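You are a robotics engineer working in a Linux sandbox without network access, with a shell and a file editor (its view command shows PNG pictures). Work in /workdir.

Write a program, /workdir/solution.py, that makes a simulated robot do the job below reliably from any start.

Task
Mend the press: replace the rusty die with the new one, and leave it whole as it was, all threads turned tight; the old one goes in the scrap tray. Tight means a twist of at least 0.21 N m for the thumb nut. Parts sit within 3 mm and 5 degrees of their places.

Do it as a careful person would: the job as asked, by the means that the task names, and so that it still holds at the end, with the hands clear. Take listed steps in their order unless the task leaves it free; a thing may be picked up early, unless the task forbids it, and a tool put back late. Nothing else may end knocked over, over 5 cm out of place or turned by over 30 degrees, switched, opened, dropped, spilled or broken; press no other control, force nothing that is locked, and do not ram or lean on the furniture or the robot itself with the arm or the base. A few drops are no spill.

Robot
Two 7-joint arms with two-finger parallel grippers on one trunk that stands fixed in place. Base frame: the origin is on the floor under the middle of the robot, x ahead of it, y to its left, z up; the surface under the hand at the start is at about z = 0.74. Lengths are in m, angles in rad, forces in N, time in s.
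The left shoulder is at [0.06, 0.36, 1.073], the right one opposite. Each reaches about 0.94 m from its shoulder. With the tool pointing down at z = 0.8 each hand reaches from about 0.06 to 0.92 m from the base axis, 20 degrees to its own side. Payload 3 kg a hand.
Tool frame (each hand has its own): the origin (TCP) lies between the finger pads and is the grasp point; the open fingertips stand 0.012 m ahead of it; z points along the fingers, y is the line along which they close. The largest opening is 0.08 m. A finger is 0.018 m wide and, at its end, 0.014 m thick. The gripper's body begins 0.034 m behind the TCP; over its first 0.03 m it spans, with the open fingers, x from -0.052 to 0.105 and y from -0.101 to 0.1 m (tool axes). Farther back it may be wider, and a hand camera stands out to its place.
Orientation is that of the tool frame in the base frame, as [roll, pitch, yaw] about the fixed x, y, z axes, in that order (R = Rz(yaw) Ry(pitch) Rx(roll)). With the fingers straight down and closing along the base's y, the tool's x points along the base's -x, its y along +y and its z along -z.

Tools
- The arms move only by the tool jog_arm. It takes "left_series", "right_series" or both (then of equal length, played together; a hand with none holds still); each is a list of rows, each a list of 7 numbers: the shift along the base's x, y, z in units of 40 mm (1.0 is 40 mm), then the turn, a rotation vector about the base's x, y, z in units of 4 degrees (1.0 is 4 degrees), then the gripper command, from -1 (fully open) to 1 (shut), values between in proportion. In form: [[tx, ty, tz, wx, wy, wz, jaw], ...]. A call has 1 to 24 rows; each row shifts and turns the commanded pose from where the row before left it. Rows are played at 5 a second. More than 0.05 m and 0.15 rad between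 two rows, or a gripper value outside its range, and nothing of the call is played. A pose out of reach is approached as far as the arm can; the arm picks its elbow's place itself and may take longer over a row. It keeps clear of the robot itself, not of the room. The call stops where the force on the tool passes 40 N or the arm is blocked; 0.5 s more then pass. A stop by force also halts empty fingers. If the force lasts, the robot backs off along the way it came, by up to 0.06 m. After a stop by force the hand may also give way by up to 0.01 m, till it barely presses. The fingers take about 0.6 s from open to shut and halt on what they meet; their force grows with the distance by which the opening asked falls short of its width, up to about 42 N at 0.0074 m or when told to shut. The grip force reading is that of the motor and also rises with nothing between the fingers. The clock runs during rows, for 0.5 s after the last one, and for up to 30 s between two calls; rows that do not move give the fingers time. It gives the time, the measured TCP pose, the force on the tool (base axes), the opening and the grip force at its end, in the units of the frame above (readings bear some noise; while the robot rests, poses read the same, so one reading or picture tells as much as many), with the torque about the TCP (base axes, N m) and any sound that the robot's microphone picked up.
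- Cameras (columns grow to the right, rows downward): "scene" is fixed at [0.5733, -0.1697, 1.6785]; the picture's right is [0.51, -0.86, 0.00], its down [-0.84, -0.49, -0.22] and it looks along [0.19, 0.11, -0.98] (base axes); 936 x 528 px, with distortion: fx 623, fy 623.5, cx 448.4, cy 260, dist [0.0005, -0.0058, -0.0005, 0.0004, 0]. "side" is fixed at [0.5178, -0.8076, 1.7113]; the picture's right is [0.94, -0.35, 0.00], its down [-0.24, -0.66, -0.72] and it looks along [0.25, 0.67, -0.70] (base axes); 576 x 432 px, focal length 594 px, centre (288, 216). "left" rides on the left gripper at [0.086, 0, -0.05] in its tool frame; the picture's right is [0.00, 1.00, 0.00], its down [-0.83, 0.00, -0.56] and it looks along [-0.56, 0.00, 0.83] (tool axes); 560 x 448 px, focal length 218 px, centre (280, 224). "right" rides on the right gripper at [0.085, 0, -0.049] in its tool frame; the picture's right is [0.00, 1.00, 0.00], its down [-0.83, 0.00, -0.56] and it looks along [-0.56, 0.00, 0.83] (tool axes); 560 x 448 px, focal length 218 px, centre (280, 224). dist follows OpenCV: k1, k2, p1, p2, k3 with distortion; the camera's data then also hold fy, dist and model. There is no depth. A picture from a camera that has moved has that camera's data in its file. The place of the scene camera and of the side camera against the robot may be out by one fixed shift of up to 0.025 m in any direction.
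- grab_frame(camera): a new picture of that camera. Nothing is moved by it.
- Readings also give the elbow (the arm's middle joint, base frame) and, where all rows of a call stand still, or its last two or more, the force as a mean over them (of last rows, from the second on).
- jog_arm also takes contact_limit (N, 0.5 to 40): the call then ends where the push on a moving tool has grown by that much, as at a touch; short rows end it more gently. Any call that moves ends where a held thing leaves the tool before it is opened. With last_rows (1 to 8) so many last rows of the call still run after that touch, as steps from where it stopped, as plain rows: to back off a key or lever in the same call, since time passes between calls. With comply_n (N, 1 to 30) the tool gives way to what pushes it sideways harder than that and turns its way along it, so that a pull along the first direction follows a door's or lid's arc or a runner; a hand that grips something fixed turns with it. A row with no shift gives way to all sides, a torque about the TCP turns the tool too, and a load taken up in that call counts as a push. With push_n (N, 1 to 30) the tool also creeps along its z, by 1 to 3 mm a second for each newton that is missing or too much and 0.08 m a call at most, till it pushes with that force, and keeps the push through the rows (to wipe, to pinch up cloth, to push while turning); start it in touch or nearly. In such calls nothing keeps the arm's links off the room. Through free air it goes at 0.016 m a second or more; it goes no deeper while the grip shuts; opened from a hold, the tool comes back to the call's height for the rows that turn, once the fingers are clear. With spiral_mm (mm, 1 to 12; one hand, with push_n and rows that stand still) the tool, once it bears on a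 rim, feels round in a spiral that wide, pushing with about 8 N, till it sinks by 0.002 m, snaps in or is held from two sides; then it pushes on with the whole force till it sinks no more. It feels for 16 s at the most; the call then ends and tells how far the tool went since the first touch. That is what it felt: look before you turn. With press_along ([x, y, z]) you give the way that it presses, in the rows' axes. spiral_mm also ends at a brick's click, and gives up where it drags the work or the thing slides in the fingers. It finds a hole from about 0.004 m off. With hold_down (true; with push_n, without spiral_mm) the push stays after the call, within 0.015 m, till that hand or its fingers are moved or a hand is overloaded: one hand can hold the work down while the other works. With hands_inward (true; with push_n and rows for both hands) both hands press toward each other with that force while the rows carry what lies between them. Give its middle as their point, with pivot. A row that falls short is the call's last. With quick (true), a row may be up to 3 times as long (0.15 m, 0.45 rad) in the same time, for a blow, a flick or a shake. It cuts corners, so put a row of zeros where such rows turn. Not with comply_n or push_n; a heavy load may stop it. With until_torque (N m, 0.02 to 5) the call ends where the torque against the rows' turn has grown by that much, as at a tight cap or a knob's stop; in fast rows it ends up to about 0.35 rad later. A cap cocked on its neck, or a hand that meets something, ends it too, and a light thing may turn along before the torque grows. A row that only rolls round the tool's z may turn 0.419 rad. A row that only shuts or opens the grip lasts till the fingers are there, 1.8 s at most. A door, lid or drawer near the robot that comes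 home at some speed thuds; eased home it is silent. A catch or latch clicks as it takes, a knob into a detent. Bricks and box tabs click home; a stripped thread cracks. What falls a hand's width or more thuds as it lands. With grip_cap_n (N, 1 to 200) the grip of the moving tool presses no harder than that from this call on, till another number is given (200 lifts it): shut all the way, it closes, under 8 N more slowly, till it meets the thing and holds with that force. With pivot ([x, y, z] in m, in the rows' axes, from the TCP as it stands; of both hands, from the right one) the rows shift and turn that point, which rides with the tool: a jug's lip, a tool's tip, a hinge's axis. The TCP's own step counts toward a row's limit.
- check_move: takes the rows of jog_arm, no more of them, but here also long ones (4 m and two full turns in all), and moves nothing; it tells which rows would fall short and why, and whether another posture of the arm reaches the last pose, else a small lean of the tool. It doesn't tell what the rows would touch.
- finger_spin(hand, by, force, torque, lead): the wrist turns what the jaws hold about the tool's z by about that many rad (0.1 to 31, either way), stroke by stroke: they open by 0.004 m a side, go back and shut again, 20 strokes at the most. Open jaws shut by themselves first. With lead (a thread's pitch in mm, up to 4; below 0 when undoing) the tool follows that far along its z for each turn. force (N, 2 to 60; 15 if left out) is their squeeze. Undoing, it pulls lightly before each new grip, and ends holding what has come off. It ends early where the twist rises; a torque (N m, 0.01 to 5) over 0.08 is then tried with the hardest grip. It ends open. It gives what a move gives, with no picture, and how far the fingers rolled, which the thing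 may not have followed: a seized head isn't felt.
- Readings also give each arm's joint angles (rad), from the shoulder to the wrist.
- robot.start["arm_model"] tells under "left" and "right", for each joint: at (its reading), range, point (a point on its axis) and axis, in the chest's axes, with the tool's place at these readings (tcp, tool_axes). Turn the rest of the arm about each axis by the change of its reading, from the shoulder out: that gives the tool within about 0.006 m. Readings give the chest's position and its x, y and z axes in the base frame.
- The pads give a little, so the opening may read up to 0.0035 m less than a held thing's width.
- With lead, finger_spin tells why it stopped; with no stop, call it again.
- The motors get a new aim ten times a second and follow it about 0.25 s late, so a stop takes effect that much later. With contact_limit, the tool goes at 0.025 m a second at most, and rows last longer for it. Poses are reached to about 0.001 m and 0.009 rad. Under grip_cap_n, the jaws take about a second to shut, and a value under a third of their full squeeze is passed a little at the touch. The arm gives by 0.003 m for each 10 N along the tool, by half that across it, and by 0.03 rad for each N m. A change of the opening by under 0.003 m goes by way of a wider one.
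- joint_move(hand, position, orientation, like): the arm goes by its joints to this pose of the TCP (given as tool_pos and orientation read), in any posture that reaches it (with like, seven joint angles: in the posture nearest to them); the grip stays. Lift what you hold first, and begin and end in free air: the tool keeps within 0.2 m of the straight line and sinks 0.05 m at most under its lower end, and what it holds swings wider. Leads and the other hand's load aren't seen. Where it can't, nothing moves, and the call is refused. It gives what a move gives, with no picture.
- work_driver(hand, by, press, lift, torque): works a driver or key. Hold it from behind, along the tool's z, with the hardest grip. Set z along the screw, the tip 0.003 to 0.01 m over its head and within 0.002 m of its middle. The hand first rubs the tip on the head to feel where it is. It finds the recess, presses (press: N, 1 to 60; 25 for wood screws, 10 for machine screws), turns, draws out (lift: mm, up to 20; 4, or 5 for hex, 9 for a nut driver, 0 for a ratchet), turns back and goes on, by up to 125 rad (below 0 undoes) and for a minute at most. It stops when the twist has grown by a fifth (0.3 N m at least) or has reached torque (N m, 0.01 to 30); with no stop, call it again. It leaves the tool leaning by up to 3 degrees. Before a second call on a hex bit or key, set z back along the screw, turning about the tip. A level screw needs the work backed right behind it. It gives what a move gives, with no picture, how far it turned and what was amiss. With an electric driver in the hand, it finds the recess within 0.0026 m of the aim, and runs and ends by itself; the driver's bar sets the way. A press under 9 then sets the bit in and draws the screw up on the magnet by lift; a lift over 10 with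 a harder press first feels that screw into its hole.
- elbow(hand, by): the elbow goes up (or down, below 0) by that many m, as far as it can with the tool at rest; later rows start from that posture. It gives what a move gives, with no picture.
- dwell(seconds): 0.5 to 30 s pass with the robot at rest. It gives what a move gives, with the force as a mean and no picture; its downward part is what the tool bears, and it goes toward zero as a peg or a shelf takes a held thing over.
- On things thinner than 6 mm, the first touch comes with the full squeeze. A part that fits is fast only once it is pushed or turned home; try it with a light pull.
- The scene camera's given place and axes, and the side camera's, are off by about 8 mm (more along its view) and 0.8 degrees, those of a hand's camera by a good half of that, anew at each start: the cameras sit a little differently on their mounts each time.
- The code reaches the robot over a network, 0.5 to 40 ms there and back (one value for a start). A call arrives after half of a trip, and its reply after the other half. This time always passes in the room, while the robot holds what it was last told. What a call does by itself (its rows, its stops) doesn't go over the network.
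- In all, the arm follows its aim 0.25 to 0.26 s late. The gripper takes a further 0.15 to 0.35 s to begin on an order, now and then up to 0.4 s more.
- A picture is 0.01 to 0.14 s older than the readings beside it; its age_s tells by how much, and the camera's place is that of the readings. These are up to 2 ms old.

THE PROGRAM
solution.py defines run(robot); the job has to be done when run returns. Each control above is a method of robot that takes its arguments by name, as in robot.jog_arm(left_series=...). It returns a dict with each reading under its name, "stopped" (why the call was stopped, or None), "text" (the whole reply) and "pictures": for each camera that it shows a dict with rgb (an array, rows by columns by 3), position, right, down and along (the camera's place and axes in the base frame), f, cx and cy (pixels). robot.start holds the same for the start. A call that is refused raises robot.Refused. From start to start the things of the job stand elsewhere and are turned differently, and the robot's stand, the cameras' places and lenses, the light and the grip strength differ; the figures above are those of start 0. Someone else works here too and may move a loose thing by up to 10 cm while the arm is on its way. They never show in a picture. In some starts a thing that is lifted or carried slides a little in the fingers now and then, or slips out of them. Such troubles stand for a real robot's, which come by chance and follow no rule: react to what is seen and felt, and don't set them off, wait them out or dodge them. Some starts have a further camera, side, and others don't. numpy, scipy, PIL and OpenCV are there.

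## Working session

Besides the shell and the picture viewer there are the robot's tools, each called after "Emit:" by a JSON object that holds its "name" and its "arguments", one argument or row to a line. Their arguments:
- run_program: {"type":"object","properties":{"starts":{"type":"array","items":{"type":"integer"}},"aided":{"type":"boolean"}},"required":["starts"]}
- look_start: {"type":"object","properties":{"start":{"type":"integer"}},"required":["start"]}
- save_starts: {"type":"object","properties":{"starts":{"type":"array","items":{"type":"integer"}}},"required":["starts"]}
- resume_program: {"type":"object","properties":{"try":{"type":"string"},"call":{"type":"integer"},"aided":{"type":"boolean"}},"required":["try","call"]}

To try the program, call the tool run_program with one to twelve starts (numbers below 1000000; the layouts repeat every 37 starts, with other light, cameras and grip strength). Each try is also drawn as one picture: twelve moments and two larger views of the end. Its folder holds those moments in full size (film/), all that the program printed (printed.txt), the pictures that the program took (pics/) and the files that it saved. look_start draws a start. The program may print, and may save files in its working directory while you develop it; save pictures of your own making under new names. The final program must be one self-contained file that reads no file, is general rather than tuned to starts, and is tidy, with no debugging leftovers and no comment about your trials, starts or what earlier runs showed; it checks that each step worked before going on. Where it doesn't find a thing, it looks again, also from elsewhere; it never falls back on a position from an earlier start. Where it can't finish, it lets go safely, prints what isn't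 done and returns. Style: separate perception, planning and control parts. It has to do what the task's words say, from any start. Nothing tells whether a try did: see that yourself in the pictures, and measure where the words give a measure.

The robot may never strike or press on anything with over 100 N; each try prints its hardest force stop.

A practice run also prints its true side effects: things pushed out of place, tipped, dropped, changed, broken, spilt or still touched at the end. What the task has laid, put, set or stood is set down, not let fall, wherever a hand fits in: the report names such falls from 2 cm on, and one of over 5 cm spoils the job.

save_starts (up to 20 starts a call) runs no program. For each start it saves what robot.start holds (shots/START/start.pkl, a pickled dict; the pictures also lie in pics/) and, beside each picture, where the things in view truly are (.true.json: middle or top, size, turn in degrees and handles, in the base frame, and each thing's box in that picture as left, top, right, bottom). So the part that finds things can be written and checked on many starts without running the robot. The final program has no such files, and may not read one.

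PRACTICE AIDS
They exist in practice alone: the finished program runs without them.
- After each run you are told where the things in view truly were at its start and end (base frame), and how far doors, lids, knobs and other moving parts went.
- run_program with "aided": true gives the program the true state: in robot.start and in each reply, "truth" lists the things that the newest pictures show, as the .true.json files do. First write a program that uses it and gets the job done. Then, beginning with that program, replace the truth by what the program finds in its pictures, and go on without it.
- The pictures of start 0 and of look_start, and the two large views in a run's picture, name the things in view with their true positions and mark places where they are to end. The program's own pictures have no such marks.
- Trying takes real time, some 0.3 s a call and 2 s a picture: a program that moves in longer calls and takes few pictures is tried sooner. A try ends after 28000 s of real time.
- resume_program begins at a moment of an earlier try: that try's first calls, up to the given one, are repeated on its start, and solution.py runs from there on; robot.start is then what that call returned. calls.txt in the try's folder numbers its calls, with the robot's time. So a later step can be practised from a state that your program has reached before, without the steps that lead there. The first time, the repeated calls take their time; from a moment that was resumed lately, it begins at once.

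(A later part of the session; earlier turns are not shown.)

```bash
cd /workdir && sed -n 940,1330p solution.py
```

```text
FINGER_GAP = 0.012          # by how much the fingers stand wider than a part when they pass it


class Bench:
    """What is known of the bench and the things on it."""

    def __init__(self):
        self.press, self.tray = Thing('press', BARE_PRESS), Thing('scrap tray', TRAY)
        self.block = Thing('kitting block', BLOCK)
        self.nuts, self.bridge, self.rusty_die, self.new_die = new_parts()
        self.level, self.surface = ROUGH_LEVEL, None

    def things(self, *without):
        every = [self.press, self.tray, self.block, *self.nuts, self.bridge, self.rusty_die, self.new_die]
        return [thing for thing in every if thing.pose is not None and thing not in without]

    def seat(self, part):
        return self.press.pose @ part.seat

    def engaged(self, part):
        """Whether a part sits in or on its place in the press, all the way home or not."""
        seat = self.seat(part)
        return (np.linalg.norm((part.pose.p - seat.p)[:2]) < 0.005 and -0.005 < self.height(part) < 0.02
                and part.gap(part.pose, seat)[1] < 15)

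    def height(self, part):
        """How high a part is over its seat."""
        return part.pose.p[2] - self.seat(part).p[2]

    def seated(self, part):
        distance, angle = part.gap(part.pose, self.seat(part))
        return part.sure and distance < 0.0025 and angle < (6 if part.shape is NUT else 3)

    def in_tray(self, part):
        return part.sure and TRAY_INSIDE.distance(self.tray.pose.inward(part.pose.p)) < 0

    def below_bridge(self, nut):
        return nut.sure and self.height(nut) < -0.03

    def clear_of_press(self, part):
        """Whether a part lies neither on the press nor behind it."""
        x, y, _ = self.press.pose.inward(part.pose.outward(part.shape.surface(0.006))).T
        return part.sure and np.all((x < -0.052) | (np.abs(y) > 0.102))

    def obstacles(self, *without):
        clouds = [thing.pose.outward(thing.shape.surface(0.004)) for thing in self.things(*without)]
        return Obstacles(np.vstack([*clouds, self.surface.clutter if self.surface else np.zeros((0, 3))]), self.level)


TRAY_INSIDE = Box(about(0.045), about(0.07), (0, 0.032))


def lowest_tip(tool, opening):
    return tool.outward(grid(about(0.009), about(opening / 2 + 0.014), [0.012]))[:, 2].min()


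class Obstacles:
    """Points on everything that a hand or a carried part must not touch, and the height of the bench."""
    FAR = 0.03

    def __init__(self, points, level):
        self.points, self.level = points[points[:, 2] > level + 0.003], level

    def gap(self, solids, pose, floor=True):
        """The least distance, up to FAR, between these solids in a pose and the obstacles."""
        low, high = np.min([s.low for s in solids], 0), np.max([s.high for s in solids], 0)
        local = pose.inward(self.points)
        local = local[((local > low - self.FAR) & (local < high + self.FAR)).all(1)]
        gap = min([self.FAR] + [solid.distance(local).min() for solid in solids if len(local)])
        if floor:
            lowest = min(np.minimum(s.low * pose.R[2], s.high * pose.R[2]).sum() for s in solids)
            gap = min(gap, pose.p[2] + lowest - self.level)
        return gap

    def hand_gap(self, tool, opening):
        """The room round the hand; the fingertips, which work close to the bench, only have to miss that."""
        solids = hand_shape(round(opening * 1000)).solids
        if lowest_tip(tool, opening) < self.level + 0.001:
            return -1.0
        return min(self.gap(solids[:6], tool, floor=False), self.gap(solids[6:], tool) - 0.002)


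class Reach:
    """Where one arm can put its tool, and how the tool gets from one pose to another within the wrist's range."""
    UPPER_ARM, FOREARM, SHOULDER_TO_WRIST, WRIST_BEHIND, WRIST_ASIDE = 0.327, 0.393, 0.714, 0.207, 0.088
    FOREARM_SKEW, MOST_BACKBEND, HALF_ROLL = 12, 25, 142

    def __init__(self, side):
        self.side, self.sign = side, 1 if side == 'left' else -1
        self.shoulder = np.array([0.06, 0.36 * self.sign, 1.073])
        self.home = Pose((0.62, 0.6 * self.sign, 0.99), DOWNWARD)

    def spare(self, tool):
        """How much farther the arm could stretch."""
        way = tool.p - self.WRIST_BEHIND * tool.R[:, 2] - self.shoulder
        along = way @ tool.R[:, 2]
        return self.SHOULDER_TO_WRIST - np.hypot(along, np.sqrt(way @ way - along ** 2) - self.WRIST_ASIDE)

    def backbend(self, tool):
        """How far the wrist has to bend outward from the line of the forearm, with the elbow up."""
        way = tool.p - self.WRIST_BEHIND * tool.R[:, 2] - self.shoulder
        distance = np.linalg.norm(way[:2])
        lean = np.arctan2(tool.R[:2, 2] @ way[:2] / distance, -tool.R[2, 2])
        far, low = distance - self.WRIST_ASIDE * np.cos(lean), self.WRIST_ASIDE * np.sin(lean) - way[2]
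        span = np.hypot(far, low)
        steeper = np.arccos(min(1.0, (self.FOREARM ** 2 + span ** 2 - self.UPPER_ARM ** 2) / (2 * self.FOREARM * span)))
        return np.degrees(lean + steeper - np.arctan2(far, low)) + self.FOREARM_SKEW

    def middle_yaw(self, place):
        """The tool's yaw with the wrist in the middle of its range."""
        way = place - self.shoulder
        return np.degrees(np.arctan2(way[1], way[0])) - 45 * self.sign

    def attitude(self, tool):
        """The tool's lean, as a level rotation vector, and its yaw, counted within the wrist's range."""
        lean = least_turn(-UP, tool.R[:, 2])
        middle = self.middle_yaw(tool.p)
        yaw = middle + wrapped(Pose(R=lean.T @ tool.R @ DOWNWARD).yaw - middle)
        return np.r_[Rotation.from_matrix(lean).as_rotvec(degrees=True)[:2], yaw]

    def allows(self, tool):
        return (self.spare(tool) > 0 and self.backbend(tool) < self.MOST_BACKBEND
                and abs(self.attitude(tool)[2] - self.middle_yaw(tool.p)) < self.HALF_ROLL)

    def between(self, start, goal, step, angle):
        """Poses along the way, the goal included, at most a step and an angle apart."""
        a, b = self.attitude(start), self.attitude(goal)
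        count = int(max(np.linalg.norm(goal.p - start.p) / step, np.linalg.norm(b - a) / angle)) + 1
        poses = []
        for share in np.arange(1, count + 1) / count:
            x, y, yaw = a + share * (b - a)
            lean = Rotation.from_rotvec([x, y, 0], degrees=True).as_matrix()
            poses.append(Pose(start.p + share * (goal.p - start.p), lean @ turn('z', yaw) @ DOWNWARD))
        return poses

    def effort(self, start, goal):
        """Roughly the seconds that the way takes."""
        return max(np.linalg.norm(goal.p - start.p) / 0.15,
                   np.linalg.norm(self.attitude(goal) - self.attitude(start)) / 40)


def tool_at(place, yaw, pitch=0.0):
    """A tool pose; with a pitch above 0 the camera is on the low side."""
    return Pose(place, turn('z', yaw) @ DOWNWARD @ turn('y', -pitch))


def route(reach, start, goal, obstacles, opening, load=None):
    """Poses along a way that is no higher than the hand and its load (shape, pose) need to stay clear."""
    jaw_space = [Box(about(0.009), about(opening / 2), (-0.034, 0.012))]

    def clear(tool):
        if load is None:
            return obstacles.hand_gap(tool, opening) > 0.015 and obstacles.gap(jaw_space, tool) > 0.015
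        return obstacles.hand_gap(tool, opening) > 0.008 and obstacles.gap(load[0].solids, tool @ load[1]) > 0.01

    lowest = obstacles.level + 0.055 + (0 if load is None else load[1].p[2] - load[0].low[2] - 0.012)
    first, last = (end.raised(max(0, lowest - end.p[2])) for end in (start, goal))
    way = [first] + reach.between(first, last, 0.025 if load else 0.035, 8)
    lifts = np.arange(0, 0.2, 0.01)
    needs = ndimage.maximum_filter1d([next((lift for lift in lifts if clear(tool.raised(lift))), lifts[-1])
                                      for tool in way], 3)
    needs = np.minimum(np.maximum.accumulate(needs), np.maximum.accumulate(needs[::-1])[::-1])
    return [tool.raised(need) for tool, need in zip(way, needs)] + [goal]


def viewpoint(target, distance, yaw, pitch):
    """The tool pose from which the hand's camera has the target in the middle of its picture."""
    R = tool_at(target, yaw, pitch).R
    return Pose(target - R @ HAND_CAMERA.outward(UP * distance), R)


def viewpoints(reach, start, target, count, distances, pitches, obstacles, blockers=()):
    """Tool poses that show a target from well-spread directions, close by, and in an order that is quick to visit."""
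    options = []
    for yaw, pitch in itertools.product(reach.middle_yaw(target) + np.arange(-135, 136, 15), pitches):
        for distance in distances:
            tool = viewpoint(target, distance, yaw, pitch)
            if reach.allows(tool) and obstacles.hand_gap(tool, 0.08) > 0.015:
                sight = np.linspace(target, tool.outward(HAND_CAMERA.p), 40)[5:]
                hidden = any(thing.distance(sight) < 0.008 for thing in blockers)
                options.append((tool, 6 * distance + hidden))
                break
    chosen = []
    while options and len(chosen) < count:
        def cost(option):
            tool, penalty = option
            spread = min([np.linalg.norm(tool.R - other.R) + np.linalg.norm(tool.R[:, 2] - other.R[:, 2])
                          for other in chosen], default=0)
            return penalty + 0.08 * reach.effort([start, *chosen][-1], tool) - min(spread, 0.55 * count + 0.4)
        best = min(options, key=cost)
        options.remove(best)
        chosen.append(best[0])
    tours = (chosen, *(sorted(chosen, key=lambda tool: way * reach.attitude(tool)[2]) for way in (1, -1)))
    return min(tours, key=lambda tour: sum(map(reach.effort, [start] + tour, tour)))


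@dataclass
class Grasp:
    """Which arm takes a part by which grip, with the tool's pose given in the part's frame."""
    reach: Reach
    grip: Grip
    tool: Pose

    @property
    def opening(self):
        return self.grip.width + FINGER_GAP

    def way_in(self, pose):
        """The direction from the grasp back to where the fingers come from."""
        across = (pose.R @ self.tool.R)[:, 1]
        way = UP - across * across[2]
        return way / np.linalg.norm(way)

    def room(self, pose, obstacles, step=0.017):
        """The least room round the hand on its way in."""
        tool = pose @ self.tool
        if not self.reach.allows(tool):
            return -1.0
        room = obstacles.hand_gap(tool, self.opening)
        for back in spaced(0, 0.05, step)[1:] if room > 0 else ():
            room = min(room, obstacles.hand_gap(tool.shifted(self.way_in(pose) * back), self.opening))
        return room


def square_grasps(part, reach):
    """The grasps from straight above with which the part is taken out of the press and put into it."""
    grasps = []
    for grip in part.grips[:-1]:
        for across in (grip.across, -grip.across):
            R = np.column_stack([np.cross(across, -UP), across, -UP])
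            toward_camera = 0.004 if part.shape is DIE else 0.0      # keeps the back of the hand off the stud
            grasps.append(Grasp(reach, grip, Pose(UP * (grip.height + grip.back) + R[:, 0] * toward_camera, R)))
    return grasps


def best_square_grasp(part, pose, reach, start, bench):
    """The square grasp of a part upright in this pose with the most room and the least turning, if there is one.
    The bridge is only taken so that it can go back the same way round."""
    if pose.tilt > 5:
        return None
    obstacles = bench.obstacles(part)
    rooms = [(grasp, grasp.room(pose, obstacles)) for grasp in square_grasps(part, reach)
             if part is not bench.bridge or reach.allows(bench.seat(part) @ grasp.tool)]
    return max((option for option in rooms if option[1] > 0.002), default=(None,),
               key=lambda option: min(option[1], 0.015) - 0.002 * reach.effort(start, pose @ option[0].tool))[0]


PITCH_RANGE = (-45, 20)     # how far the tool can pitch close to the bench


def any_grasps(part, reaches):
    """All grasps of a part as it lies, with a cost that grows with their lean, their skew and the tilt they leave."""
    options = []
    for rank, grip in enumerate(part.grips):
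        level = part.pose.R @ grip.across
        if abs(level[2]) > 0.6:
            continue
        for across, pitch, twist, roll in itertools.product((level, -level), range(-50, 31, 5), (0, -15, 15),
                                                            (0, -12, 12, -22, 22)):
            side = np.cross(across, -UP) / np.linalg.norm(np.cross(across, UP))
            square = np.column_stack([side, across, np.cross(side, across)]) @ turn('y', -pitch)
            up = square.T @ part.like(part.pose, square @ DOWNWARD).R[:, 2]
            righting = np.degrees(np.arctan2(-up[0], -up[2]))
            left = 180 if grip.across[2] else abs(righting - np.clip(righting, *PITCH_RANGE))
            R = square @ turn('x', roll) @ turn('z', twist)
            cost = (0.3 * abs(pitch) + 1.2 * abs(twist) + 1.5 * abs(roll) + 1.5 * left
                    + (2.5 * max(0, left - 100) if part.shape is NUT else 4 * rank))
            for share, aside in ((1, 0), (0.5, 0), (1.2, 0), (1, 0.006), (1, -0.006)):
                place = part.pose.outward(UP * grip.height) - R[:, 2] * grip.back * share + R[:, 0] * aside
                options += [(cost + 10 * abs(1 - share) + 2000 * abs(aside), reach, grip, Pose(place, R))
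                            for reach in reaches]
    return sorted(options, key=lambda option: option[0])


def was_tried(tool, tried):
    return any(np.linalg.norm(tool.R - other.R) < 0.35 and np.linalg.norm(tool.p - other.p) < 0.01 for other in tried)


def best_any_grasp(part, reaches, obstacles, tried):
    """The cheapest grasp that has room and differs from those tried in vain; the first arm is preferred."""
    best, lowest = None, np.inf
    own = Obstacles(part.pose.outward(part.shape.surface(0.003)), -1.0)
    for cost, reach, grip, tool in any_grasps(part, reaches):
        if cost >= lowest:
            break
        if reach.spare(tool) < 0 or was_tried(tool, tried):
            continue
        grasp = Grasp(reach, grip, part.pose.inverse() @ tool)
        room = grasp.room(part.pose, obstacles)
        cost += 1500 * max(0, 0.015 - room) + 500 * max(0, 0.01 - reach.spare(tool)) + 3 * reaches.index(reach)
        if room > 0.001 and cost < lowest:
            leeway = grasp.room(part.pose, own, 0.003)
            cost += 7000 * max(0, 0.0045 - leeway)
            if leeway > 0.0005 and cost < lowest:
                best, lowest = grasp, cost
    return best


def free_spots(part, bench, reaches, aim, avoided):
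    """Places on the bare bench for a part, within reach of all these arms. Those come first that are roomy, far
    from the bench's edge and close to the aim."""
    places = grid(bench.press.pose.p[0] + np.arange(-0.17, 0.05, 0.01), np.arange(-0.55, 0.55, 0.01), [bench.level])
    half = part.shape.high[:2]
    footprint = places[:, None] + np.outer(spaced(-1, 1, 0.5) * (half[1] - half[0]), bench.press.pose.R[:, 1])
    taken = np.vstack([bench.obstacles(part).points, *avoided])[:, :2]
    room = np.minimum(cKDTree(taken).query(footprint[..., :2])[0], bench.surface.room_at(footprint)).min(1) - half[0]
    costs = (np.linalg.norm(places[:, :2] - aim[:2], axis=1) - 6 * np.minimum(room, 0.05)
             - 8 * np.minimum(bench.surface.inland_at(places), 0.155))
    return [places[k] for k in np.argsort(costs) if room[k] > 0.02
            and all(reach.spare(Pose(places[k], DOWNWARD)) > 0.015 for reach in reaches)][:40:4]


def placings(part, held, reach, start, spots, obstacles, opening, most_tilt):
    """The tool poses that stand the held part on one of the spots, those first that leave it most upright."""
    up = part.like(held, DOWNWARD).R[:, 2]
    righting = np.degrees(np.arctan2(-up[0], -up[2])) if abs(up[1]) < 0.7 else 0.0
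    pitches = [righting] * bool(abs(righting) < 50) + list(range(-52, 31, 4))
    own_yaw = reach.attitude(start)[2] - wrapped((start @ held).yaw, 180) * (part.shape is BRIDGE)
    options = [(3 * abs(wrapped(pitch - righting)) + 0.1 * abs(yaw) * (1 + 4 * (part.shape is BRIDGE)) + 3 * rank,
                spot, own_yaw + yaw, pitch) for rank, spot in enumerate(spots) for yaw in range(-180, 180, 20)
               for pitch in pitches if abs(wrapped(pitch - righting)) < most_tilt]
    for _, spot, yaw, pitch in sorted(options, key=lambda option: option[0]):
        R = tool_at(spot, yaw, pitch).R @ held.R
        pose = Pose(spot - UP * (part.shape.surface(0.003) @ R[2]).min(), R)
        tool = pose @ held.inverse()
        short = max(0.0, spot[2] + 0.0012 - lowest_tip(tool, opening))      # the fingertips may come down first
        tool = tool.raised(short)
        if (short < 0.008 and reach.allows(tool) and obstacles.hand_gap(tool, opening) > 0.005
                and obstacles.gap(part.shape.solids, pose.raised(0.008), floor=False) > 0.006):
            yield tool


def standing(part, pose, level):
    """The pose in which a part that is let go nearly upright comes to stand."""
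    return Pose(np.r_[pose.p[:2], level - part.shape.low[2]], turn('z', pose.yaw))


def best_placing(part, held, tools, next_reach, bench):
    """The first of these tool poses after which the next arm has a square grasp of the part, else just the first."""
    first = next(tools, None)
    if first is None or next_reach is None or (first @ held).tilt > 40:
        return first
    for tool in itertools.chain([first], itertools.islice(tools, 150)):
        pose = standing(part, tool @ held, bench.level)
        if (tool @ held).tilt < (first @ held).tilt + 10 and all(
                best_square_grasp(part, pose.nudged([0, 0, 0, 0, 0, askew]), next_reach, tool, bench)
                for askew in ((0,) if part.shape is NUT else (-0.12, 0.12))):
            return tool
    return first


def touches(part, reach):
    """Tool poses that set the shut fingertips on top of a part, those near its middle and with little lean first."""
    pose = part.pose
    sky = pose.p + grid(*[spaced(-0.03, 0.03, 0.003)] * 2, [1.0])
    spans = [solid.span(pose.inward(sky), -UP @ pose.R + 1e-9, 0.002) for solid in part.shape.solids]
    depths = np.min([np.where(enter < leave, enter - 0.002, 9.0) for enter, leave in spans], 0)
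    tops = sorted((sky - np.outer(depths, UP))[depths < 9], key=lambda top: np.linalg.norm((top - pose.p)[:2]))
    outward = reach.middle_yaw(pose.p) + 45 * reach.sign
    angles = grid((0, 12, 25, 30, 35, 41, 47), (180, 90, -90, 0), (0, 10, -10, 25, -25, 40, -40))
    attitudes = [turn('z', outward + swing) @ turn('y', -lean) @ turn('z', yaw) @ DOWNWARD
                 for lean, yaw, swing in angles]
    for top, R in itertools.product(tops, attitudes):
        corners = grid(about(0.009), about(0.014), [0.012]) @ R.T
        yield Pose(top - corners[corners[:, 2] < corners[:, 2].min() + 0.001].mean(0), R)


def dragging(part, reaches, obstacles, tried):
    """An arm, and the tool poses between which its shut fingertips drag a part nearer by and into more room."""
    shape, pose = part.shape, part.pose
    nearest_first = sorted(reaches, key=lambda reach: np.linalg.norm(pose.p - reach.shoulder))
    own = Obstacles(pose.outward(shape.surface(0.002)), -1.0)
    for reach, start in ((reach, start) for reach in nearest_first for start in touches(part, reach)):
        if (not reach.allows(start) or was_tried(start, tried)
                or any(obstacles.hand_gap(start.raised(lift), 0) < 0.001 for lift in spaced(0, 0.05, 0.01))
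                or own.hand_gap(start.raised(0.005), 0) < 0.001):
            continue
        gains = []
        for shift in (turn('z', yaw)[0] * length for yaw in range(0, 360, 20) for length in (0.02, 0.04)):
            gaps = [obstacles.gap(shape.solids, pose.shifted(shift * share), floor=False) for share in (0, 0.2, 0.5, 1)]
            end = start.shifted(shift)
            if min(gaps) > min(gaps[0], 0.003) - 0.001 and reach.allows(end) and obstacles.hand_gap(end, 0) > 0.002:
                gains.append((gaps[-1] + 0.5 * min(reach.spare(Pose(end.p, DOWNWARD)), 0.03), end))
        if gains:
            return reach, start, max(gains, key=lambda gain: gain[0])[1]
    return None


# ========================================================================================= control
```

```bash
cd /workdir && sed -n 1330,1760p solution.py
```

```text
class Trouble(Exception):
    """A step did not go as planned; it can be tried again after a new look."""


class Setback(Exception):
    """Steps that were done have to be undone and done again."""


class Stuck(Exception):
    """The job cannot be taken any further."""


class Body:
    """The robot with its latest readings, and how its cameras sit on their mounts."""

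    def __init__(self, robot):
        self.robot, self.readings = robot, robot.start
        self.mounts = {camera: Mount() for camera in ('left', 'right', 'scene', 'side')}

    def command(self, name, **arguments):
        try:
            self.readings = getattr(self.robot, name)(**arguments)
        except self.robot.Refused as refusal:
            raise Trouble(f'a move was refused: {refusal}') from refusal
        return self.readings['stopped']

    def view(self, camera, hand=None):
        """A new picture of a camera, or None if there is no such camera."""
        try:
            return View(self.robot.grab_frame(camera=camera)['pictures'][camera], self.mounts[camera], hand)
        except self.robot.Refused:
            return None


class Arm:
    """One arm: straight moves, touches, turns about the tool's axis, the fingers, and what they hold."""
    ROW_SHIFT, ROW_TURN, MOST_ROWS = 0.04, 4.0, 24
    EASY_POSTURE = [-0.4, 0.3, 0.0, 1.9, 0.0, 1.0, -0.4]

    def __init__(self, body, side):
        self.body, self.side, self.reach = body, side, Reach(side)
        self.asked = 0.08           # the opening asked of the fingers
        self.part = None            # the part in the fingers,
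        self.held = None            # its pose in the tool frame,
        self.width = None           # and the opening read when it was gripped

    def reading(self, name):
        return np.array(self.body.readings[f'{self.side}_{name}'])

    @property
    def tool(self):
        return Pose(self.reading('tool_pos') + self.body.mounts[self.side].carrier,
                    Rotation.from_euler('xyz', self.reading('orientation')).as_matrix())

    @property
    def yaw(self):
        return self.reach.attitude(self.tool)[2]

    @property
    def opening(self):
        return float(self.reading('opening'))

    @property
    def twisted(self):
        """Whether the shoulder has swung round toward the end of its range."""
        return abs(self.reading('joint angles')[0]) > 1.5

    def untwist(self):
        self.body.command('joint_move', hand=self.side, like=self.EASY_POSTURE,
                          position=self.reading('tool_pos').tolist(), orientation=self.reading('orientation').tolist())

    def view(self):
        return self.body.view(self.side, Thing('hand', hand_shape(round(self.opening * 1000)), self.tool))

    def row(self, shift=(0, 0, 0), degrees=(0, 0, 0)):
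        jaw = np.clip(1 - self.asked / 0.04, -1, 1)
        return [float(value) for value in (*np.divide(shift, self.ROW_SHIFT), *np.divide(degrees, self.ROW_TURN), jaw)]

    def play(self, rows, **options):
        """Plays rows and tells whether something stopped them; raises Trouble if the held part is lost."""
        stopped = None
        for first in range(0, len(rows), self.MOST_ROWS):
            series = {f'{self.side}_series': rows[first:first + self.MOST_ROWS]}
            stopped = self.body.command('jog_arm', **series, **options)
            if stopped:
                break
        if self.part and stopped and 'contact_limit' not in options:
            self.body.command('dwell', seconds=1.0)
        if self.part and self.opening < self.width - 0.008:
            part = self.let_go()
            raise Trouble(f'the {part.name} slipped out of the fingers')
        return bool(stopped)

    def rows_through(self, poses, step):
        """Rows from the tool's pose through these poses, with a rest at each sharp corner."""
        rows, last, heading = [], self.tool, np.zeros(3)
        for pose in poses:
            if pose is poses[-1] or self.reach.effort(last, pose) > 0.01:
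                rows += [self.row()] * bool(angle_between(heading, pose.p - last.p) > 50)
                heading = pose.p - last.p
                for tool in self.reach.between(last, pose, step, 8.1):
                    rows.append(self.row(tool.p - last.p, Rotation.from_matrix(tool.R @ last.R.T).as_rotvec(True)))
                    last = tool
        return rows

    def move(self, *poses, step=None):
        """Goes straight from pose to pose through free air."""
        if self.play(self.rows_through(poses, step or (0.025 if self.part else 0.045))):
            raise Trouble(f'the {self.side} arm was stopped on its way')

    def settle(self, goal, slack=0.0007):
        """Makes up for what the tool is short of a goal close by."""
        for _ in range(3):
            tool = self.tool
            if np.linalg.norm(tool.p - goal.p) < slack and np.linalg.norm(tool.R - goal.R) < 20 * slack:
                return
            self.move(goal, step=0.015)
        if np.linalg.norm(self.tool.p - goal.p) > 0.004:
            raise Trouble(f'the {self.side} arm does not reach its goal')

    def feel(self, goal, limit):
        """Goes slowly toward a goal and tells whether it touched something on the way."""
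        return self.play(self.rows_through([goal], 0.004), contact_limit=limit)

    def roll(self, degrees, rise=0.0, per_row=23.5, **options):
        """Turns the upright tool about its axis, anticlockwise seen from above, and tells whether it was stopped."""
        count = int(np.ceil(max(abs(degrees), 1) / per_row))
        return self.play([self.row(UP * rise / count, UP * degrees / count)] * count, **options)

    def push(self, force, spiral_mm=None):
        """Pushes along the tool, giving way to the sides or feeling round in a spiral."""
        if spiral_mm:
            self.play([self.row()] * 3, push_n=force, spiral_mm=spiral_mm)
        else:
            self.play([self.row()] * 12, push_n=force, comply_n=2)

    def wipe(self, shift, force):
        """Shifts the tool slowly while it presses down."""
        self.play([self.row()] * 3 + [self.row(shift / 12)] * 12, push_n=force, press_along=[0, 0, -1])

    def spread(self, opening):
        self.asked = opening
        self.play([self.row()])

    def squeeze(self, force, width):
        """Shuts the fingers and checks that they meet something of this width."""
        self.asked = 0.0
        self.play([self.row()], grip_cap_n=force)
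        if not -0.0055 < self.opening - width < 0.003:
            self.play([self.row()] * 3)
        if not -0.0055 < self.opening - width < 0.003:
            found = self.opening
            self.spread(max(found, width) + FINGER_GAP)
            raise Trouble(f'the fingers shut to {found * 1000:.0f} mm, not to {width * 1000:.0f} mm')

    def take(self, part, grip, pose):
        """Notes that the fingers hold a part that lay in this pose; they have drawn it square and to their middle."""
        held = self.tool.inverse() @ pose
        across = held.R @ grip.across
        R = least_turn(across, np.copysign(np.eye(3)[1], across[1]) * [0, 1, 0]) @ held.R
        middle = held.outward(UP * grip.height) * [1, 0, 1]
        self.part, self.held, self.width = part, Pose(middle - R[:, 2] * grip.height, R), self.opening
        part.pose, part.sure = None, False

    def let_go(self):
        """Notes that the fingers no longer hold their part, and where they left it."""
        part, self.part = self.part, None
        part.pose = self.tool @ self.held
        return part

    def release(self):
        self.let_go()
        self.spread(self.width + FINGER_GAP + 0.002)


# ========================================================================================= the job


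class Crew:
    """Both arms at the bench: only one at a time is out, and its ways lead over the things on the bench."""

    def __init__(self, robot):
        self.body, self.bench = Body(robot), Bench()
        self.arms = {side: Arm(self.body, side) for side in ('left', 'right')}

    def nearest_arm(self, place):
        return min(self.arms.values(), key=lambda arm: np.linalg.norm(place - arm.reach.shoulder))

    def other(self, arm):
        return self.arms['right' if arm.side == 'left' else 'left']

    def travel(self, arm, goal, opening=None):
        self.send_home(self.other(arm))
        if arm.twisted and not arm.part:
            self.send_home(arm)
            arm.untwist()
        self.follow_route(arm, goal, opening)

    def send_home(self, arm):
        if np.linalg.norm(arm.tool.p - arm.reach.home.p) > 0.02:
            self.follow_route(arm, arm.reach.home, 0.08)

    def follow_route(self, arm, goal, opening):
        load = (arm.part.shape, arm.held) if arm.part else None
        if opening and not load:
            arm.asked = opening
        widest = arm.opening if load else max(arm.opening, arm.asked)
        arm.move(*route(arm.reach, arm.tool, goal, self.bench.obstacles(), widest, load))


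class Lookout:
    """Takes the cameras to where they can see, and enters what they find in the model of the bench."""

    def __init__(self, crew):
        self.crew, self.bench, self.body = crew, crew.bench, crew.body

    def area(self, step, height=0.0, middle=(0.74, 0.0), half=(0.24, 0.6)):
        return grid(*(spaced(*about(h, m), step) for h, m in zip(half, middle)), [self.bench.level + height])

    def look_from(self, arm, tool):
        self.crew.travel(arm, tool, 0.08)
        return arm.view()

    def overview(self, shift=0.0):
        """Pictures of the whole bench by camera name: from each hand, and from the fixed cameras with the arms away."""
        views = {}
        for side, arm in self.crew.arms.items():
            target = np.array([0.79 - shift, arm.reach.sign * (0.14 + 2 * shift), self.bench.level])
            views[side] = self.look_from(arm, viewpoint(target, 0.36, -500 * shift * arm.reach.sign, -12))
            self.crew.send_home(arm)
        views.update({camera: self.body.view(camera) for camera in ('scene', 'side')})
        return {camera: view for camera, view in views.items() if view}

    def survey(self):
        """Finds the press, learns from it how the cameras sit, then finds the other things and the free room."""
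        for shift in (0.0, 0.05, 0.09):
            views = self.overview(shift)
            if self.find_press(views) and self.measure_press(views) and self.find_tray(list(views.values())):
                self.map_bench(views)
                return
        raise Stuck('the press or the scrap tray is not to be seen')

    def find_press(self, views):
        """Seeks the press among the dark things in each view in turn, and tells whether it was found."""
        for view in views.values():
            view.cover([])
            places = tinted(view, self.area(0.006, 0.02), is_dark, 0.03) - UP * 0.02
            match = len(places) and find_level(WHOLE_PRESS, [view], places, yawed(np.eye(3), 5, 180), 0.006)
            if match and match.score > GOOD_MATCH:
                self.place_press(match.pose)
                return True
        return False

    def place_press(self, pose):
        bench = self.bench
        bench.press.pose, bench.level = pose, pose.p[2]
        for part in (*bench.nuts, bench.bridge, bench.rusty_die):
            part.pose, part.sure = bench.seat(part), True

    def measure_press(self, overviews):
        """Views the press from all round with each hand, which gives its exact pose and the cameras' mounts."""
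        bench, rough = self.bench, self.bench.press.pose
        views = list(overviews.items())
        for side, arm in self.crew.arms.items():
            tour = viewpoints(arm.reach, arm.tool, rough.p + UP * 0.04, 4, np.arange(0.17, 0.33, 0.02),
                              (-30, 0, 20), Obstacles(self.room_to_look(rough), bench.level))
            views += [(side, self.look_from(arm, tool)) for tool in tour]
        measured = measure(views, rough)
        if measured:
            self.place_press(measured[0])
            self.body.mounts.update(measured[1])
        return bool(measured)

    @staticmethod
    def room_to_look(press):
        """Obstacles to assume before the bench is mapped: the press, low things round it and tall ones behind."""
        low = grid(spaced(-0.15, 0.2, 0.01), spaced(-0.4, 0.4, 0.01), [0.05]) + press.p
        tall = grid([0.19], spaced(-0.4, 0.4, 0.01), spaced(0.05, 0.25, 0.01)) + press.p
        return np.vstack([press.outward(WHOLE_PRESS.surface(0.004)) + UP * 0.01, low, tall])

    def find_by_tint(self, thing, views, test, radius):
        """Seeks a level thing of one colour and tells whether it was found."""
        for view in views:
            view.cover(self.bench.things(thing))
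        places = np.unique(np.vstack([tinted(view, self.area(0.005), test, radius) for view in views]), axis=0)
        match = len(places) and find_level(thing.shape, views, places, yawed(np.eye(3), 6, 180), 0.005)
        if match and match.score > GOOD_MATCH:
            thing.pose = match.pose
            return True
        return False

    def find_tray(self, views):
        return self.find_by_tint(self.bench.tray, views, is_red, 0.035)

    def map_bench(self, views):
        bench = self.bench
        from_above = [view for camera, view in views.items() if camera != 'side']
        self.find_by_tint(bench.block, from_above, is_dark, 0.028)
        bench.surface = Surface(from_above, bench.press.pose, bench.things())
        leads = self.leads(bench.new_die, from_above)
        bench.new_die.pose = leads[0] if leads else None

    def leads(self, part, views):
        """The likeliest poses of a part anywhere on the bench."""
        matches = recognise(part, views, self.bench.things(part), self.bench.surface, self.area(0.004, 0.015), count=2)
        return [match.pose for match in matches if match.score > 0.75 * POOR_MATCH]

    def locate(self, part):
        """Makes sure of a part's pose: close by where it was last known, and failing that all over the bench."""
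        if part.sure or (part.pose is not None and self.close_in(part, part.pose.p)):
            return
        for shift in (0.0, 0.05, 0.09):
            views = [view for camera, view in self.overview(shift).items() if camera != 'side']
            if any(self.close_in(part, lead.p) for lead in self.leads(part, views)):
                return
        raise Stuck(f'the {part.name} is not to be seen')

    def close_in(self, part, place):
        """Seeks a part round a place in close views from several sides, and tells whether it was found."""
        bench = self.bench
        others, obstacles = bench.things(part), bench.obstacles()
        lifts = np.arange(0, 0.011, 0.002) if part.shape is NUT else (0, 0.008)
        seats = [bench.seat(part).raised(lift) for lift in lifts]
        for count in (2, 3, 5):
            arm = self.crew.nearest_arm(place)
            place = np.r_[place[:2], min(place[2], bench.level + 0.04)]
            distances = np.arange(0.19 if part.shape is BRIDGE else 0.14, 0.34, 0.02)
            tour = viewpoints(arm.reach, arm.tool, place, count, distances, (-20, 0, 15), obstacles, others)
            views = [self.look_from(arm, tool) for tool in tour]
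            places = self.area(0.004, 0.015, place[:2], (0.12, 0.12))
            matches = recognise(part, views, others, bench.surface, places, seats)
            if not matches or matches[0].score < POOR_MATCH:
                return False
            best = matches[0]
            near = np.linalg.norm((best.pose.p - place)[:2]) < 0.02 * count + 0.01
            clear = best.score > max(GOOD_MATCH, 1.1 * best.rival)
            if (near and clear) if count < 5 else (clear or (near and best.score > FAIR_MATCH)):
                self.enter(part, best.pose)
                return True
            place = best.pose.p
        return False

    def enter(self, part, pose):
        """Notes where a part was found, and seeks the lighter parts that it must have pushed away from there."""
        part.pose, part.sure = part.like(pose, (part.pose or self.bench.press.pose).R), True
        points = pose.outward(part.shape.surface(0.003))
        for other in filter(part.outweighs, self.bench.things()):
            if other.distance(points) < -0.003 and not self.close_in(other, other.pose.p):
                other.pose, other.sure = None, False

    def confirm(self, arm, part):
        """Tells from one picture whether a part is still about as it was known, and sharpens its pose."""
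        view = arm.view()
        view.cover(self.bench.things(part))
        pose = refine(part.shape, part.pose, [view], ON_A_PLANE)
        distance, angle = part.gap(pose, part.pose)
        part.sure = rated(part.shape, pose, [view]).score > 0.9 * GOOD_MATCH and distance < 0.005 and angle < 6
        if part.sure:
            part.pose = part.like(pose, part.pose.R)
        return part.sure

    def confirm_seat(self, arm, part):
        """Looks whether a part that the hand has just left is home; in doubt, from more sides."""
        part.pose = self.bench.seat(part)
        if not (self.confirm(arm, part) and self.bench.seated(part)):
            part.sure = False
            self.locate(part)

    def confirm_tray(self, arm):
        """Checks in one picture that the tray is where it was known; if not, seeks it."""
        view, tray = arm.view(), self.bench.tray
        view.cover(self.bench.things(tray) + [Thing('load', arm.part.shape, arm.tool @ arm.held)])
        pose = refine(TRAY, tray.pose, [view], ON_A_PLANE, (8, 6, 4, 3, 2, 2))
        if agreement(TRAY, pose, [view]) > GOOD_MATCH and np.linalg.norm(pose.p - tray.pose.p) < 0.008:
            return True
        self.crew.travel(arm, viewpoint(tray.pose.p, 0.3, arm.reach.middle_yaw(tray.pose.p) + 45 * arm.reach.sign, 0))
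        if not self.find_tray([arm.view()]):
            raise Trouble('the scrap tray is not where it was')
        return False

    def check_hold(self, arm):
        """Looks how the part sits in the fingers, and tells whether it has slid."""
        match = find_held(arm.part, arm.view(), arm.held)
        if match.score < FAIR_MATCH:
            return False
        distance, angle = arm.part.gap(match.pose, arm.held)
        arm.held = match.pose
        return distance > 0.002 or angle > 2


class Handler:
    """Picks parts up and sets them down on the bench or in the tray."""
    CARRYING_GRIP = 40

    def __init__(self, crew, lookout):
        self.crew, self.bench, self.lookout = crew, crew.bench, lookout
        self.vain_grasps, self.vain_drags, self.taken_spots = [], [], []

    def straddle(self, arm, tool, way_in=UP):
        """Brings the open fingers down on either side of a part."""
        above = tool.shifted(way_in * 0.028)
        arm.settle(above, 0.0012)
        if arm.feel(tool, 5) and np.linalg.norm(arm.tool.p - tool.p) > 0.003:
            arm.move(above)
            raise Trouble('the hand met something on its way to a grasp')
        arm.settle(tool, 0.001)

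    def pick(self, part, grasp):
        """Takes a part, once a last look shows it still in its place, lifts it clear and gives the arm that has it."""
        arm = self.crew.arms[grasp.reach.side]
        way_in = grasp.way_in(part.pose)
        self.crew.travel(arm, (part.pose @ grasp.tool).shifted(way_in * 0.05), grasp.opening)
        if not self.bench.seated(part) and not self.lookout.confirm(arm, part):
            raise Trouble(f'the {part.name} is not where it was')
        tool, part.sure = part.pose @ grasp.tool, False
        self.vain_grasps.append(tool)
        self.straddle(arm, tool, way_in)
        arm.squeeze(self.CARRYING_GRIP, grasp.grip.width)
        self.vain_grasps.pop()
        clear = 0.058 if part.shape is BRIDGE and self.bench.engaged(part) else 0.03
        arm.take(part, grasp.grip, part.pose)
        arm.move(arm.tool.raised(clear), step=0.008)
        return arm

    def set_down(self, arm, spots, most_tilt=180, next_reach=None, check=None):
        """Stands the held part on one of the spots, lets go once it bears, and tells whether that was done."""
        part, obstacles = arm.part, self.bench.obstacles()
        for hold_seen in (False, True):
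            tools = placings(part, arm.held, arm.reach, arm.tool, spots, obstacles, arm.width + 0.014, most_tilt)
            tool = best_placing(part, arm.held, tools, next_reach, self.bench)
```

```bash
cd /workdir && sed -n 1760,2130p solution.py
```

```text
            tool = best_placing(part, arm.held, tools, next_reach, self.bench)
            if tool is None:
                return False
            self.crew.travel(arm, tool.raised(0.03))
            if not hold_seen and check and not check(arm):
                return False
            if hold_seen or not self.lookout.check_hold(arm):
                break
        arm.move(tool.raised(0.012), step=0.01)
        if not arm.feel(tool.raised(-0.03), 3) or arm.tool.p[2] > tool.p[2] + 0.008:
            self.taken_spots.append(tool.p)
            raise Trouble(f'the {part.name} did not meet the bench at its height')
        as_planned = abs(arm.tool.p[2] - tool.p[2]) < 0.003
        arm.release()
        arm.move(arm.tool.raised(0.045), step=0.015)
        if as_planned and part.pose.tilt < 4:
            part.pose, part.sure = standing(part, part.pose, spots[0][2]), True
        return True

    def park(self, arm, next_arm=None):
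        """Sets the held part down on the bench close by, and where the next arm can take it."""
        part, reaches = arm.part, [arm.reach, (next_arm or arm).reach]
        spots = free_spots(part, self.bench, reaches, arm.tool.p, self.taken_spots)
        if not self.set_down(arm, spots, next_reach=reaches[1]):
            raise Trouble(f'there is no room to set the {part.name} down')

    def square_grasp(self, part, arm):
        grasp = best_square_grasp(part, part.pose, arm.reach, arm.tool, self.bench)
        return None if grasp is None or was_tried(part.pose @ grasp.tool, self.vain_grasps) else grasp

    def any_grasp(self, part, arm):
        """The best grasp of a part as it lies, by this arm or else by the other; with none, the part is shifted."""
        grasp = best_any_grasp(part, [arm.reach, self.crew.other(arm).reach], self.bench.obstacles(part),
                               self.vain_grasps)
        if grasp is None:
            self.vain_grasps, part.sure = [], False
            self.drag(part)
            raise Trouble(f'the {part.name} lay where no hand could take it')
        return grasp

    def drag(self, part):
        """Presses the shut fingertips on a part and draws it along the bench, if it can be reached at all."""
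        reaches = [arm.reach for arm in self.crew.arms.values()]
        plan = dragging(part, reaches, self.bench.obstacles(part), self.vain_drags)
        if plan:
            reach, start, end = plan
            arm = self.crew.arms[reach.side]
            self.vain_drags.append(start)
            self.crew.travel(arm, start.raised(0.025), 0.001)
            arm.settle(start.raised(0.02))
            if arm.feel(start.raised(-0.006), 3) and arm.tool.p[2] < start.p[2] + 0.006:
                arm.wipe(end.p - start.p, 18)
                part.pose = part.pose.shifted(end.p - start.p)

    def lift(self, part, arm):
        """Picks a part up, if possible with this arm, and gives the arm that has it."""
        grasp = self.square_grasp(part, arm)
        if grasp is None and self.bench.clear_of_press(part):
            grasp = best_any_grasp(part, [arm.reach], self.bench.obstacles(part), self.vain_grasps)
        return self.pick(part, grasp or self.square_grasp(part, self.crew.other(arm)) or self.any_grasp(part, arm))

    def discard(self, part):
        """Sets a part down in the scrap tray, or where the arm that reaches the tray can take it."""
        tray = self.bench.tray
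        arm = self.lift(part, self.crew.nearest_arm(tray.pose.p))
        for _ in range(2):
            spots = list(tray.pose.outward(grid([0, -0.02, 0.02], [0, -0.035, 0.035], [0.004])))
            most_tilt = 180 if arm is self.crew.nearest_arm(tray.pose.p) else 12
            if self.set_down(arm, spots, most_tilt, check=self.lookout.confirm_tray):
                self.lookout.confirm(arm, part)
                return
        self.park(arm, self.crew.nearest_arm(tray.pose.p))

    def fetch(self, part, arm):
        """Gets a part into this arm's fingers with a square grasp, if need be after standing it up nearer by."""
        for _ in range(5):
            self.lookout.locate(part)
            grasp = self.square_grasp(part, arm)
            if grasp:
                self.pick(part, grasp)
                return
            self.park(self.pick(part, self.any_grasp(part, arm)), arm)
        raise Trouble(f'the {part.name} does not come to stand upright')

    def recover(self):
        """After trouble: sets down what the hands hold, and lifts them out of the work."""
        for arm in self.crew.arms.values():
            if arm.tool.p[2] > self.bench.level + 0.2 and not arm.part:
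                continue
            if not arm.part and arm.asked == 0:
                arm.spread(max(arm.opening, arm.width or 0) + FINGER_GAP)
            arm.move(arm.tool.raised(0.06 if arm.part else 0.04), step=0.01)
            if arm.part:
                self.park(arm)


class Fitter:
    """Puts parts into the press, and turns the nuts off and on."""
    STROKE, TURNING_GRIP, TIGHTENING_GRIP, TIGHT = 280, 20, 32, 0.21
    NUT_OPENING, TURNING_BACK, THREAD_START = 0.041, 0.0085, 0.009

    def __init__(self, crew, lookout, handler):
        self.crew, self.bench, self.lookout, self.handler = crew, crew.bench, lookout, handler

    def arm_for(self, part):
        return self.crew.nearest_arm(self.bench.seat(part).p)

    def line_up(self, arm, height):
        """Holds the part square at a height over its seat and gives the tool's pose with the part seated."""
        part, seat = arm.part, self.bench.seat(arm.part)
        yaws = {NUT: range(-180, 180, 10), DIE: (0, 180), BRIDGE: (0,)}[part.shape]
        seats = [Pose(seat.p, seat.R @ turn('z', yaw)) for yaw in yaws]
        seats = [seat for seat in seats if arm.reach.allows(seat @ arm.held.inverse())]
        if not seats:
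            raise Trouble(f'the arm cannot bring the {part.name} to its seat as it is held')
        seat = min(seats, key=lambda seat: arm.reach.effort(arm.tool, seat @ arm.held.inverse()))
        self.crew.travel(arm, (seat @ arm.held.inverse()).raised(height))
        slid = self.lookout.check_hold(arm)
        tool = seat @ arm.held.inverse()
        if slid and (angle_between(tool.R[:, 2], -UP) > 12 or not arm.reach.allows(tool)
                     or self.bench.obstacles().hand_gap(tool, arm.width + 0.008) < 0.0005):
            raise Trouble(f'the {part.name} has slid too far in the fingers')
        return tool

    def insert(self, arm, tool, entry, force, caught):
        """Lowers the held part from its entry height and pushes it home; caught higher up, it feels its way in."""
        def short():
            return arm.tool.p[2] - tool.p[2]

        if short() > entry + 0.01 and arm.feel(tool.raised(entry), force):
            raise Trouble(f'something is in the way of the {arm.part.name}')
        arm.settle(tool.raised(entry))
        touched = arm.feel(tool.raised(-0.012), 0.8 * force)
        for spiral_mm, slack in ((None, 0.003), (4, caught), (None, caught)):
            if short() > slack:
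                arm.push(force, spiral_mm)
        if short() > caught or not touched:
            raise Trouble(f'the {arm.part.name} does not go into its place')

    def fit(self, part):
        """Puts the die into its pocket or the bridge on its posts, and looks that it is seated."""
        arm = self.arm_for(part)
        self.handler.fetch(part, arm)
        hover, entry, caught = (0.06, 0.058, 0.012) if part.shape is BRIDGE else (0.07, 0.016, 0.0055)
        self.insert(arm, self.line_up(arm, hover), entry, 10, caught)
        arm.release()
        arm.move(arm.tool.raised(0.075), step=0.015)
        self.lookout.confirm_seat(arm, part)

    def nut_tool(self, arm, nut, height, end):
        """The tool's pose on a nut at a height over its seat, at the one or the other end of the wrist's stroke."""
        place = self.bench.seat(nut).p + UP * (height + self.TURNING_BACK)
        return tool_at(place, arm.reach.middle_yaw(place) + end * self.STROKE / 2)

    def reach_for_nut(self, arm, tool):
        self.crew.travel(arm, tool.raised(0.04), self.NUT_OPENING)
        self.handler.straddle(arm, tool)

    def regrip(self, arm, tool, force):
        if arm.asked != self.NUT_OPENING:
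            arm.spread(self.NUT_OPENING)
        back = arm.reach.attitude(tool)[2] - arm.yaw
        if abs(back) > 5:
            arm.roll(back)
        arm.settle(tool, 0.0012)
        arm.squeeze(force, NUT_WIDTH)

    @staticmethod
    def comes_away(arm):
        """Pulls lightly at the gripped nut and tells whether it follows."""
        before = arm.tool.p[2]
        arm.play([arm.row(UP * 0.005)])
        if arm.tool.p[2] - before > 0.0018:
            return True
        arm.play([arm.row(UP * -0.005)])
        return False

    def unscrew(self, nut):
        """Turns a nut off its stud and parks it."""
        arm = self.arm_for(nut)
        height, nut.sure = max(0.0, self.bench.height(nut)), False
        self.reach_for_nut(arm, self.nut_tool(arm, nut, height, -1))
        lead = THREAD_PITCH * self.STROKE / 360
        for stroke in range(14):
            self.regrip(arm, self.nut_tool(arm, nut, height, -1), self.TURNING_GRIP if stroke else self.TIGHTENING_GRIP)
            if arm.roll(self.STROKE, lead, quick=True):
                raise Trouble(f'the {nut.name} does not turn')
            height = min(height + lead, self.THREAD_START)
            if height > 0.005 and self.comes_away(arm):
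                break
        else:
            raise Trouble(f'the {nut.name} does not come off')
        arm.squeeze(self.handler.CARRYING_GRIP, NUT_WIDTH)
        arm.take(nut, nut.grips[0], Pose(arm.tool.p - UP * self.TURNING_BACK, arm.tool.R @ DOWNWARD @ turn('z', 90)))
        arm.move(arm.tool.raised(0.02), step=0.006)
        self.handler.park(arm)

    def put_on_stud(self, nut):
        arm = self.arm_for(nut)
        self.handler.fetch(nut, arm)
        self.insert(arm, self.line_up(arm, 0.024).raised(self.THREAD_START), 0.012, 5, 0.0045)
        arm.let_go()
        arm.spread(self.NUT_OPENING)
        nut.pose = self.bench.seat(nut).raised(min(self.bench.height(nut), self.THREAD_START))

    def run_down(self, arm, nut):
        """Turns a nut down its stud until it resists, and gives how high over its seat it should then be."""
        height = max(0.0, self.bench.height(nut))
        lead = THREAD_PITCH * self.STROKE / 360
        for stroke in range(14):
            self.regrip(arm, self.nut_tool(arm, nut, height, 1), self.TURNING_GRIP)
            if height > self.THREAD_START - 0.002:
                arm.play([arm.row(UP * -0.0008)])
            before = arm.yaw
            stopped = arm.roll(-self.STROKE, -lead, quick=True, until_torque=0.12)
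            height = max(0.0, height - THREAD_PITCH * (before - arm.yaw) / 360)
            if stopped:
                return height
            if stroke == 1 and self.comes_away(arm):
                raise Trouble(f'the thread of the {nut.name} does not catch')
        raise Trouble(f'the {nut.name} does not come to bear')

    def tighten(self, arm, nut):
        """Turns a seated nut on until the pads slip on it, and checks the twist that it has taken."""
        for force in (self.TIGHTENING_GRIP, 1.4 * self.TIGHTENING_GRIP):
            self.regrip(arm, self.nut_tool(arm, nut, 0, 1), force)
            twists = []
            while len(twists) < 8 and not arm.roll(-16, per_row=4):
                twists.append(arm.reading('ft_torque')[2])
            if sum(twist > 1.25 * self.TIGHT for twist in twists) >= 2:
                return
        raise Trouble(f'the {nut.name} does not take the twist')

    def screw_on(self, nut):
        """Puts a nut on its stud, runs it down, tightens it and looks that it is seated."""
        arm = self.arm_for(nut)
        if self.bench.engaged(nut):
            self.reach_for_nut(arm, self.nut_tool(arm, nut, max(0.0, self.bench.height(nut)), 1))
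        else:
            self.put_on_stud(nut)
        nut.sure = False
        if self.run_down(arm, nut) > 0.0025:
            self.handler.recover()
            self.lookout.locate(nut)
            if not self.bench.seated(nut):
                self.unscrew(nut)
                raise Trouble(f'the {nut.name} bound on its thread')
            self.reach_for_nut(arm, self.nut_tool(arm, nut, 0, 1))
        self.tighten(arm, nut)
        arm.spread(self.NUT_OPENING)
        arm.move(arm.tool.raised(0.05), step=0.015)
        self.lookout.confirm_seat(arm, nut)


class Job:
    """The stages of the repair, each repeated from a new look until it is seen to be done."""
    TRIES = 12

    def __init__(self, robot):
        self.crew = Crew(robot)
        self.bench, self.lookout = self.crew.bench, Lookout(self.crew)
        self.handler = Handler(self.crew, self.lookout)
        self.fitter = Fitter(self.crew, self.lookout, self.handler)
        self.undone = self.stages()
        self.fumbles = 0            # how often in a row a nut was found lying on or behind the press

    def stages(self):
        """The name of each stage, and a function that has one go at it and tells whether it is done."""
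        bench, bind = self.bench, functools.partial
        return [('survey the bench', self.survey),
                *((f'take the {nut.name} off', bind(self.take_off, nut)) for nut in bench.nuts),
                *((f'set the {part.name} aside', bind(self.set_aside, part)) for part in (bench.bridge, *bench.nuts)),
                ('put the rusty die in the scrap tray', self.scrap),
                ('fit the new die', bind(self.put_back, bench.new_die)),
                ('put the bridge back', bind(self.put_back, bench.bridge)),
                *((f'screw the {nut.name} on tight', bind(self.fasten, nut)) for nut in bench.nuts)]

    def survey(self):
        self.lookout.survey()
        return True

    def take_off(self, nut):
        """Frees the bridge of a nut; one that has fallen on the press's base stays there until there is more room."""
        self.lookout.locate(nut)
        if self.bench.engaged(nut):
            self.fitter.unscrew(nut)
        elif not self.bench.below_bridge(nut):
            self.set_aside(nut)
        return self.bench.below_bridge(nut)

    def set_aside(self, part):
        self.lookout.locate(part)
        if not self.bench.clear_of_press(part):
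            self.handler.park(self.handler.lift(part, self.fitter.arm_for(part)))
        return self.bench.clear_of_press(part)

    def scrap(self):
        die = self.bench.rusty_die
        self.lookout.locate(die)
        if not self.bench.in_tray(die):
            self.handler.discard(die)
        return self.bench.in_tray(die)

    def put_back(self, part):
        self.lookout.locate(part)
        if not self.bench.seated(part):
            self.fitter.fit(part)
        return self.bench.seated(part)

    def fasten(self, nut):
        self.lookout.locate(nut)
        hemmed_in = self.bench.below_bridge(nut) and not self.bench.clear_of_press(nut)
        self.fumbles = self.fumbles + 1 if hemmed_in else 0
        if self.fumbles > 3:
            raise Setback(f'the {nut.name} cannot be taken from the press with the bridge on')
        self.fitter.screw_on(nut)
        return self.bench.seated(nut)

    def achieve(self, stage):
        """Repeats a stage until it is done, and clears up after each trouble."""
        for _ in range(self.TRIES):
            try:
                if stage():
                    return
            except Trouble as trouble:
                print(f'Trouble: {trouble}.')
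                self.recover()
        raise Stuck('the same stage went wrong again and again')

    def recover(self):
        for _ in range(3):
            try:
                return self.handler.recover()
            except Trouble as trouble:
                print(f'Trouble: {trouble}.')
        raise Stuck('the hands do not come free')

    def withdraw(self):
        """Lowers what a hand still holds until it bears, lets go of it, and takes both hands away."""
        for arm in self.crew.arms.values():
            try:
                if arm.part:
                    arm.move(tool_at(arm.tool.p + UP * 0.02, arm.yaw))
                    if arm.feel(arm.tool.raised(self.bench.level - arm.tool.p[2]), 3):
                        arm.release()
                self.crew.send_home(arm)
            except Trouble as trouble:
                print(f'Trouble: {trouble}.')

    def work_through(self):
        while self.undone:
            try:
                self.achieve(self.undone[0][1])
                self.undone.pop(0)
            except Setback as setback:
                print(f'Setback: {setback}.')
                self.undone = self.stages()[1:]

    def run(self):
        """Goes through the stages. Whatever stops them, it tells what is left undone and lets go safely."""
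        try:
            self.work_through()
            print('Done: the new die is in, both nuts are tight, and the rusty die is in the scrap tray.')
        except Exception as reason:
            print(f'Stopped: {reason}. Not done: {"; ".join(name for name, _ in self.undone)}.')
        self.withdraw()


def run(robot):
    Job(robot).run()
```

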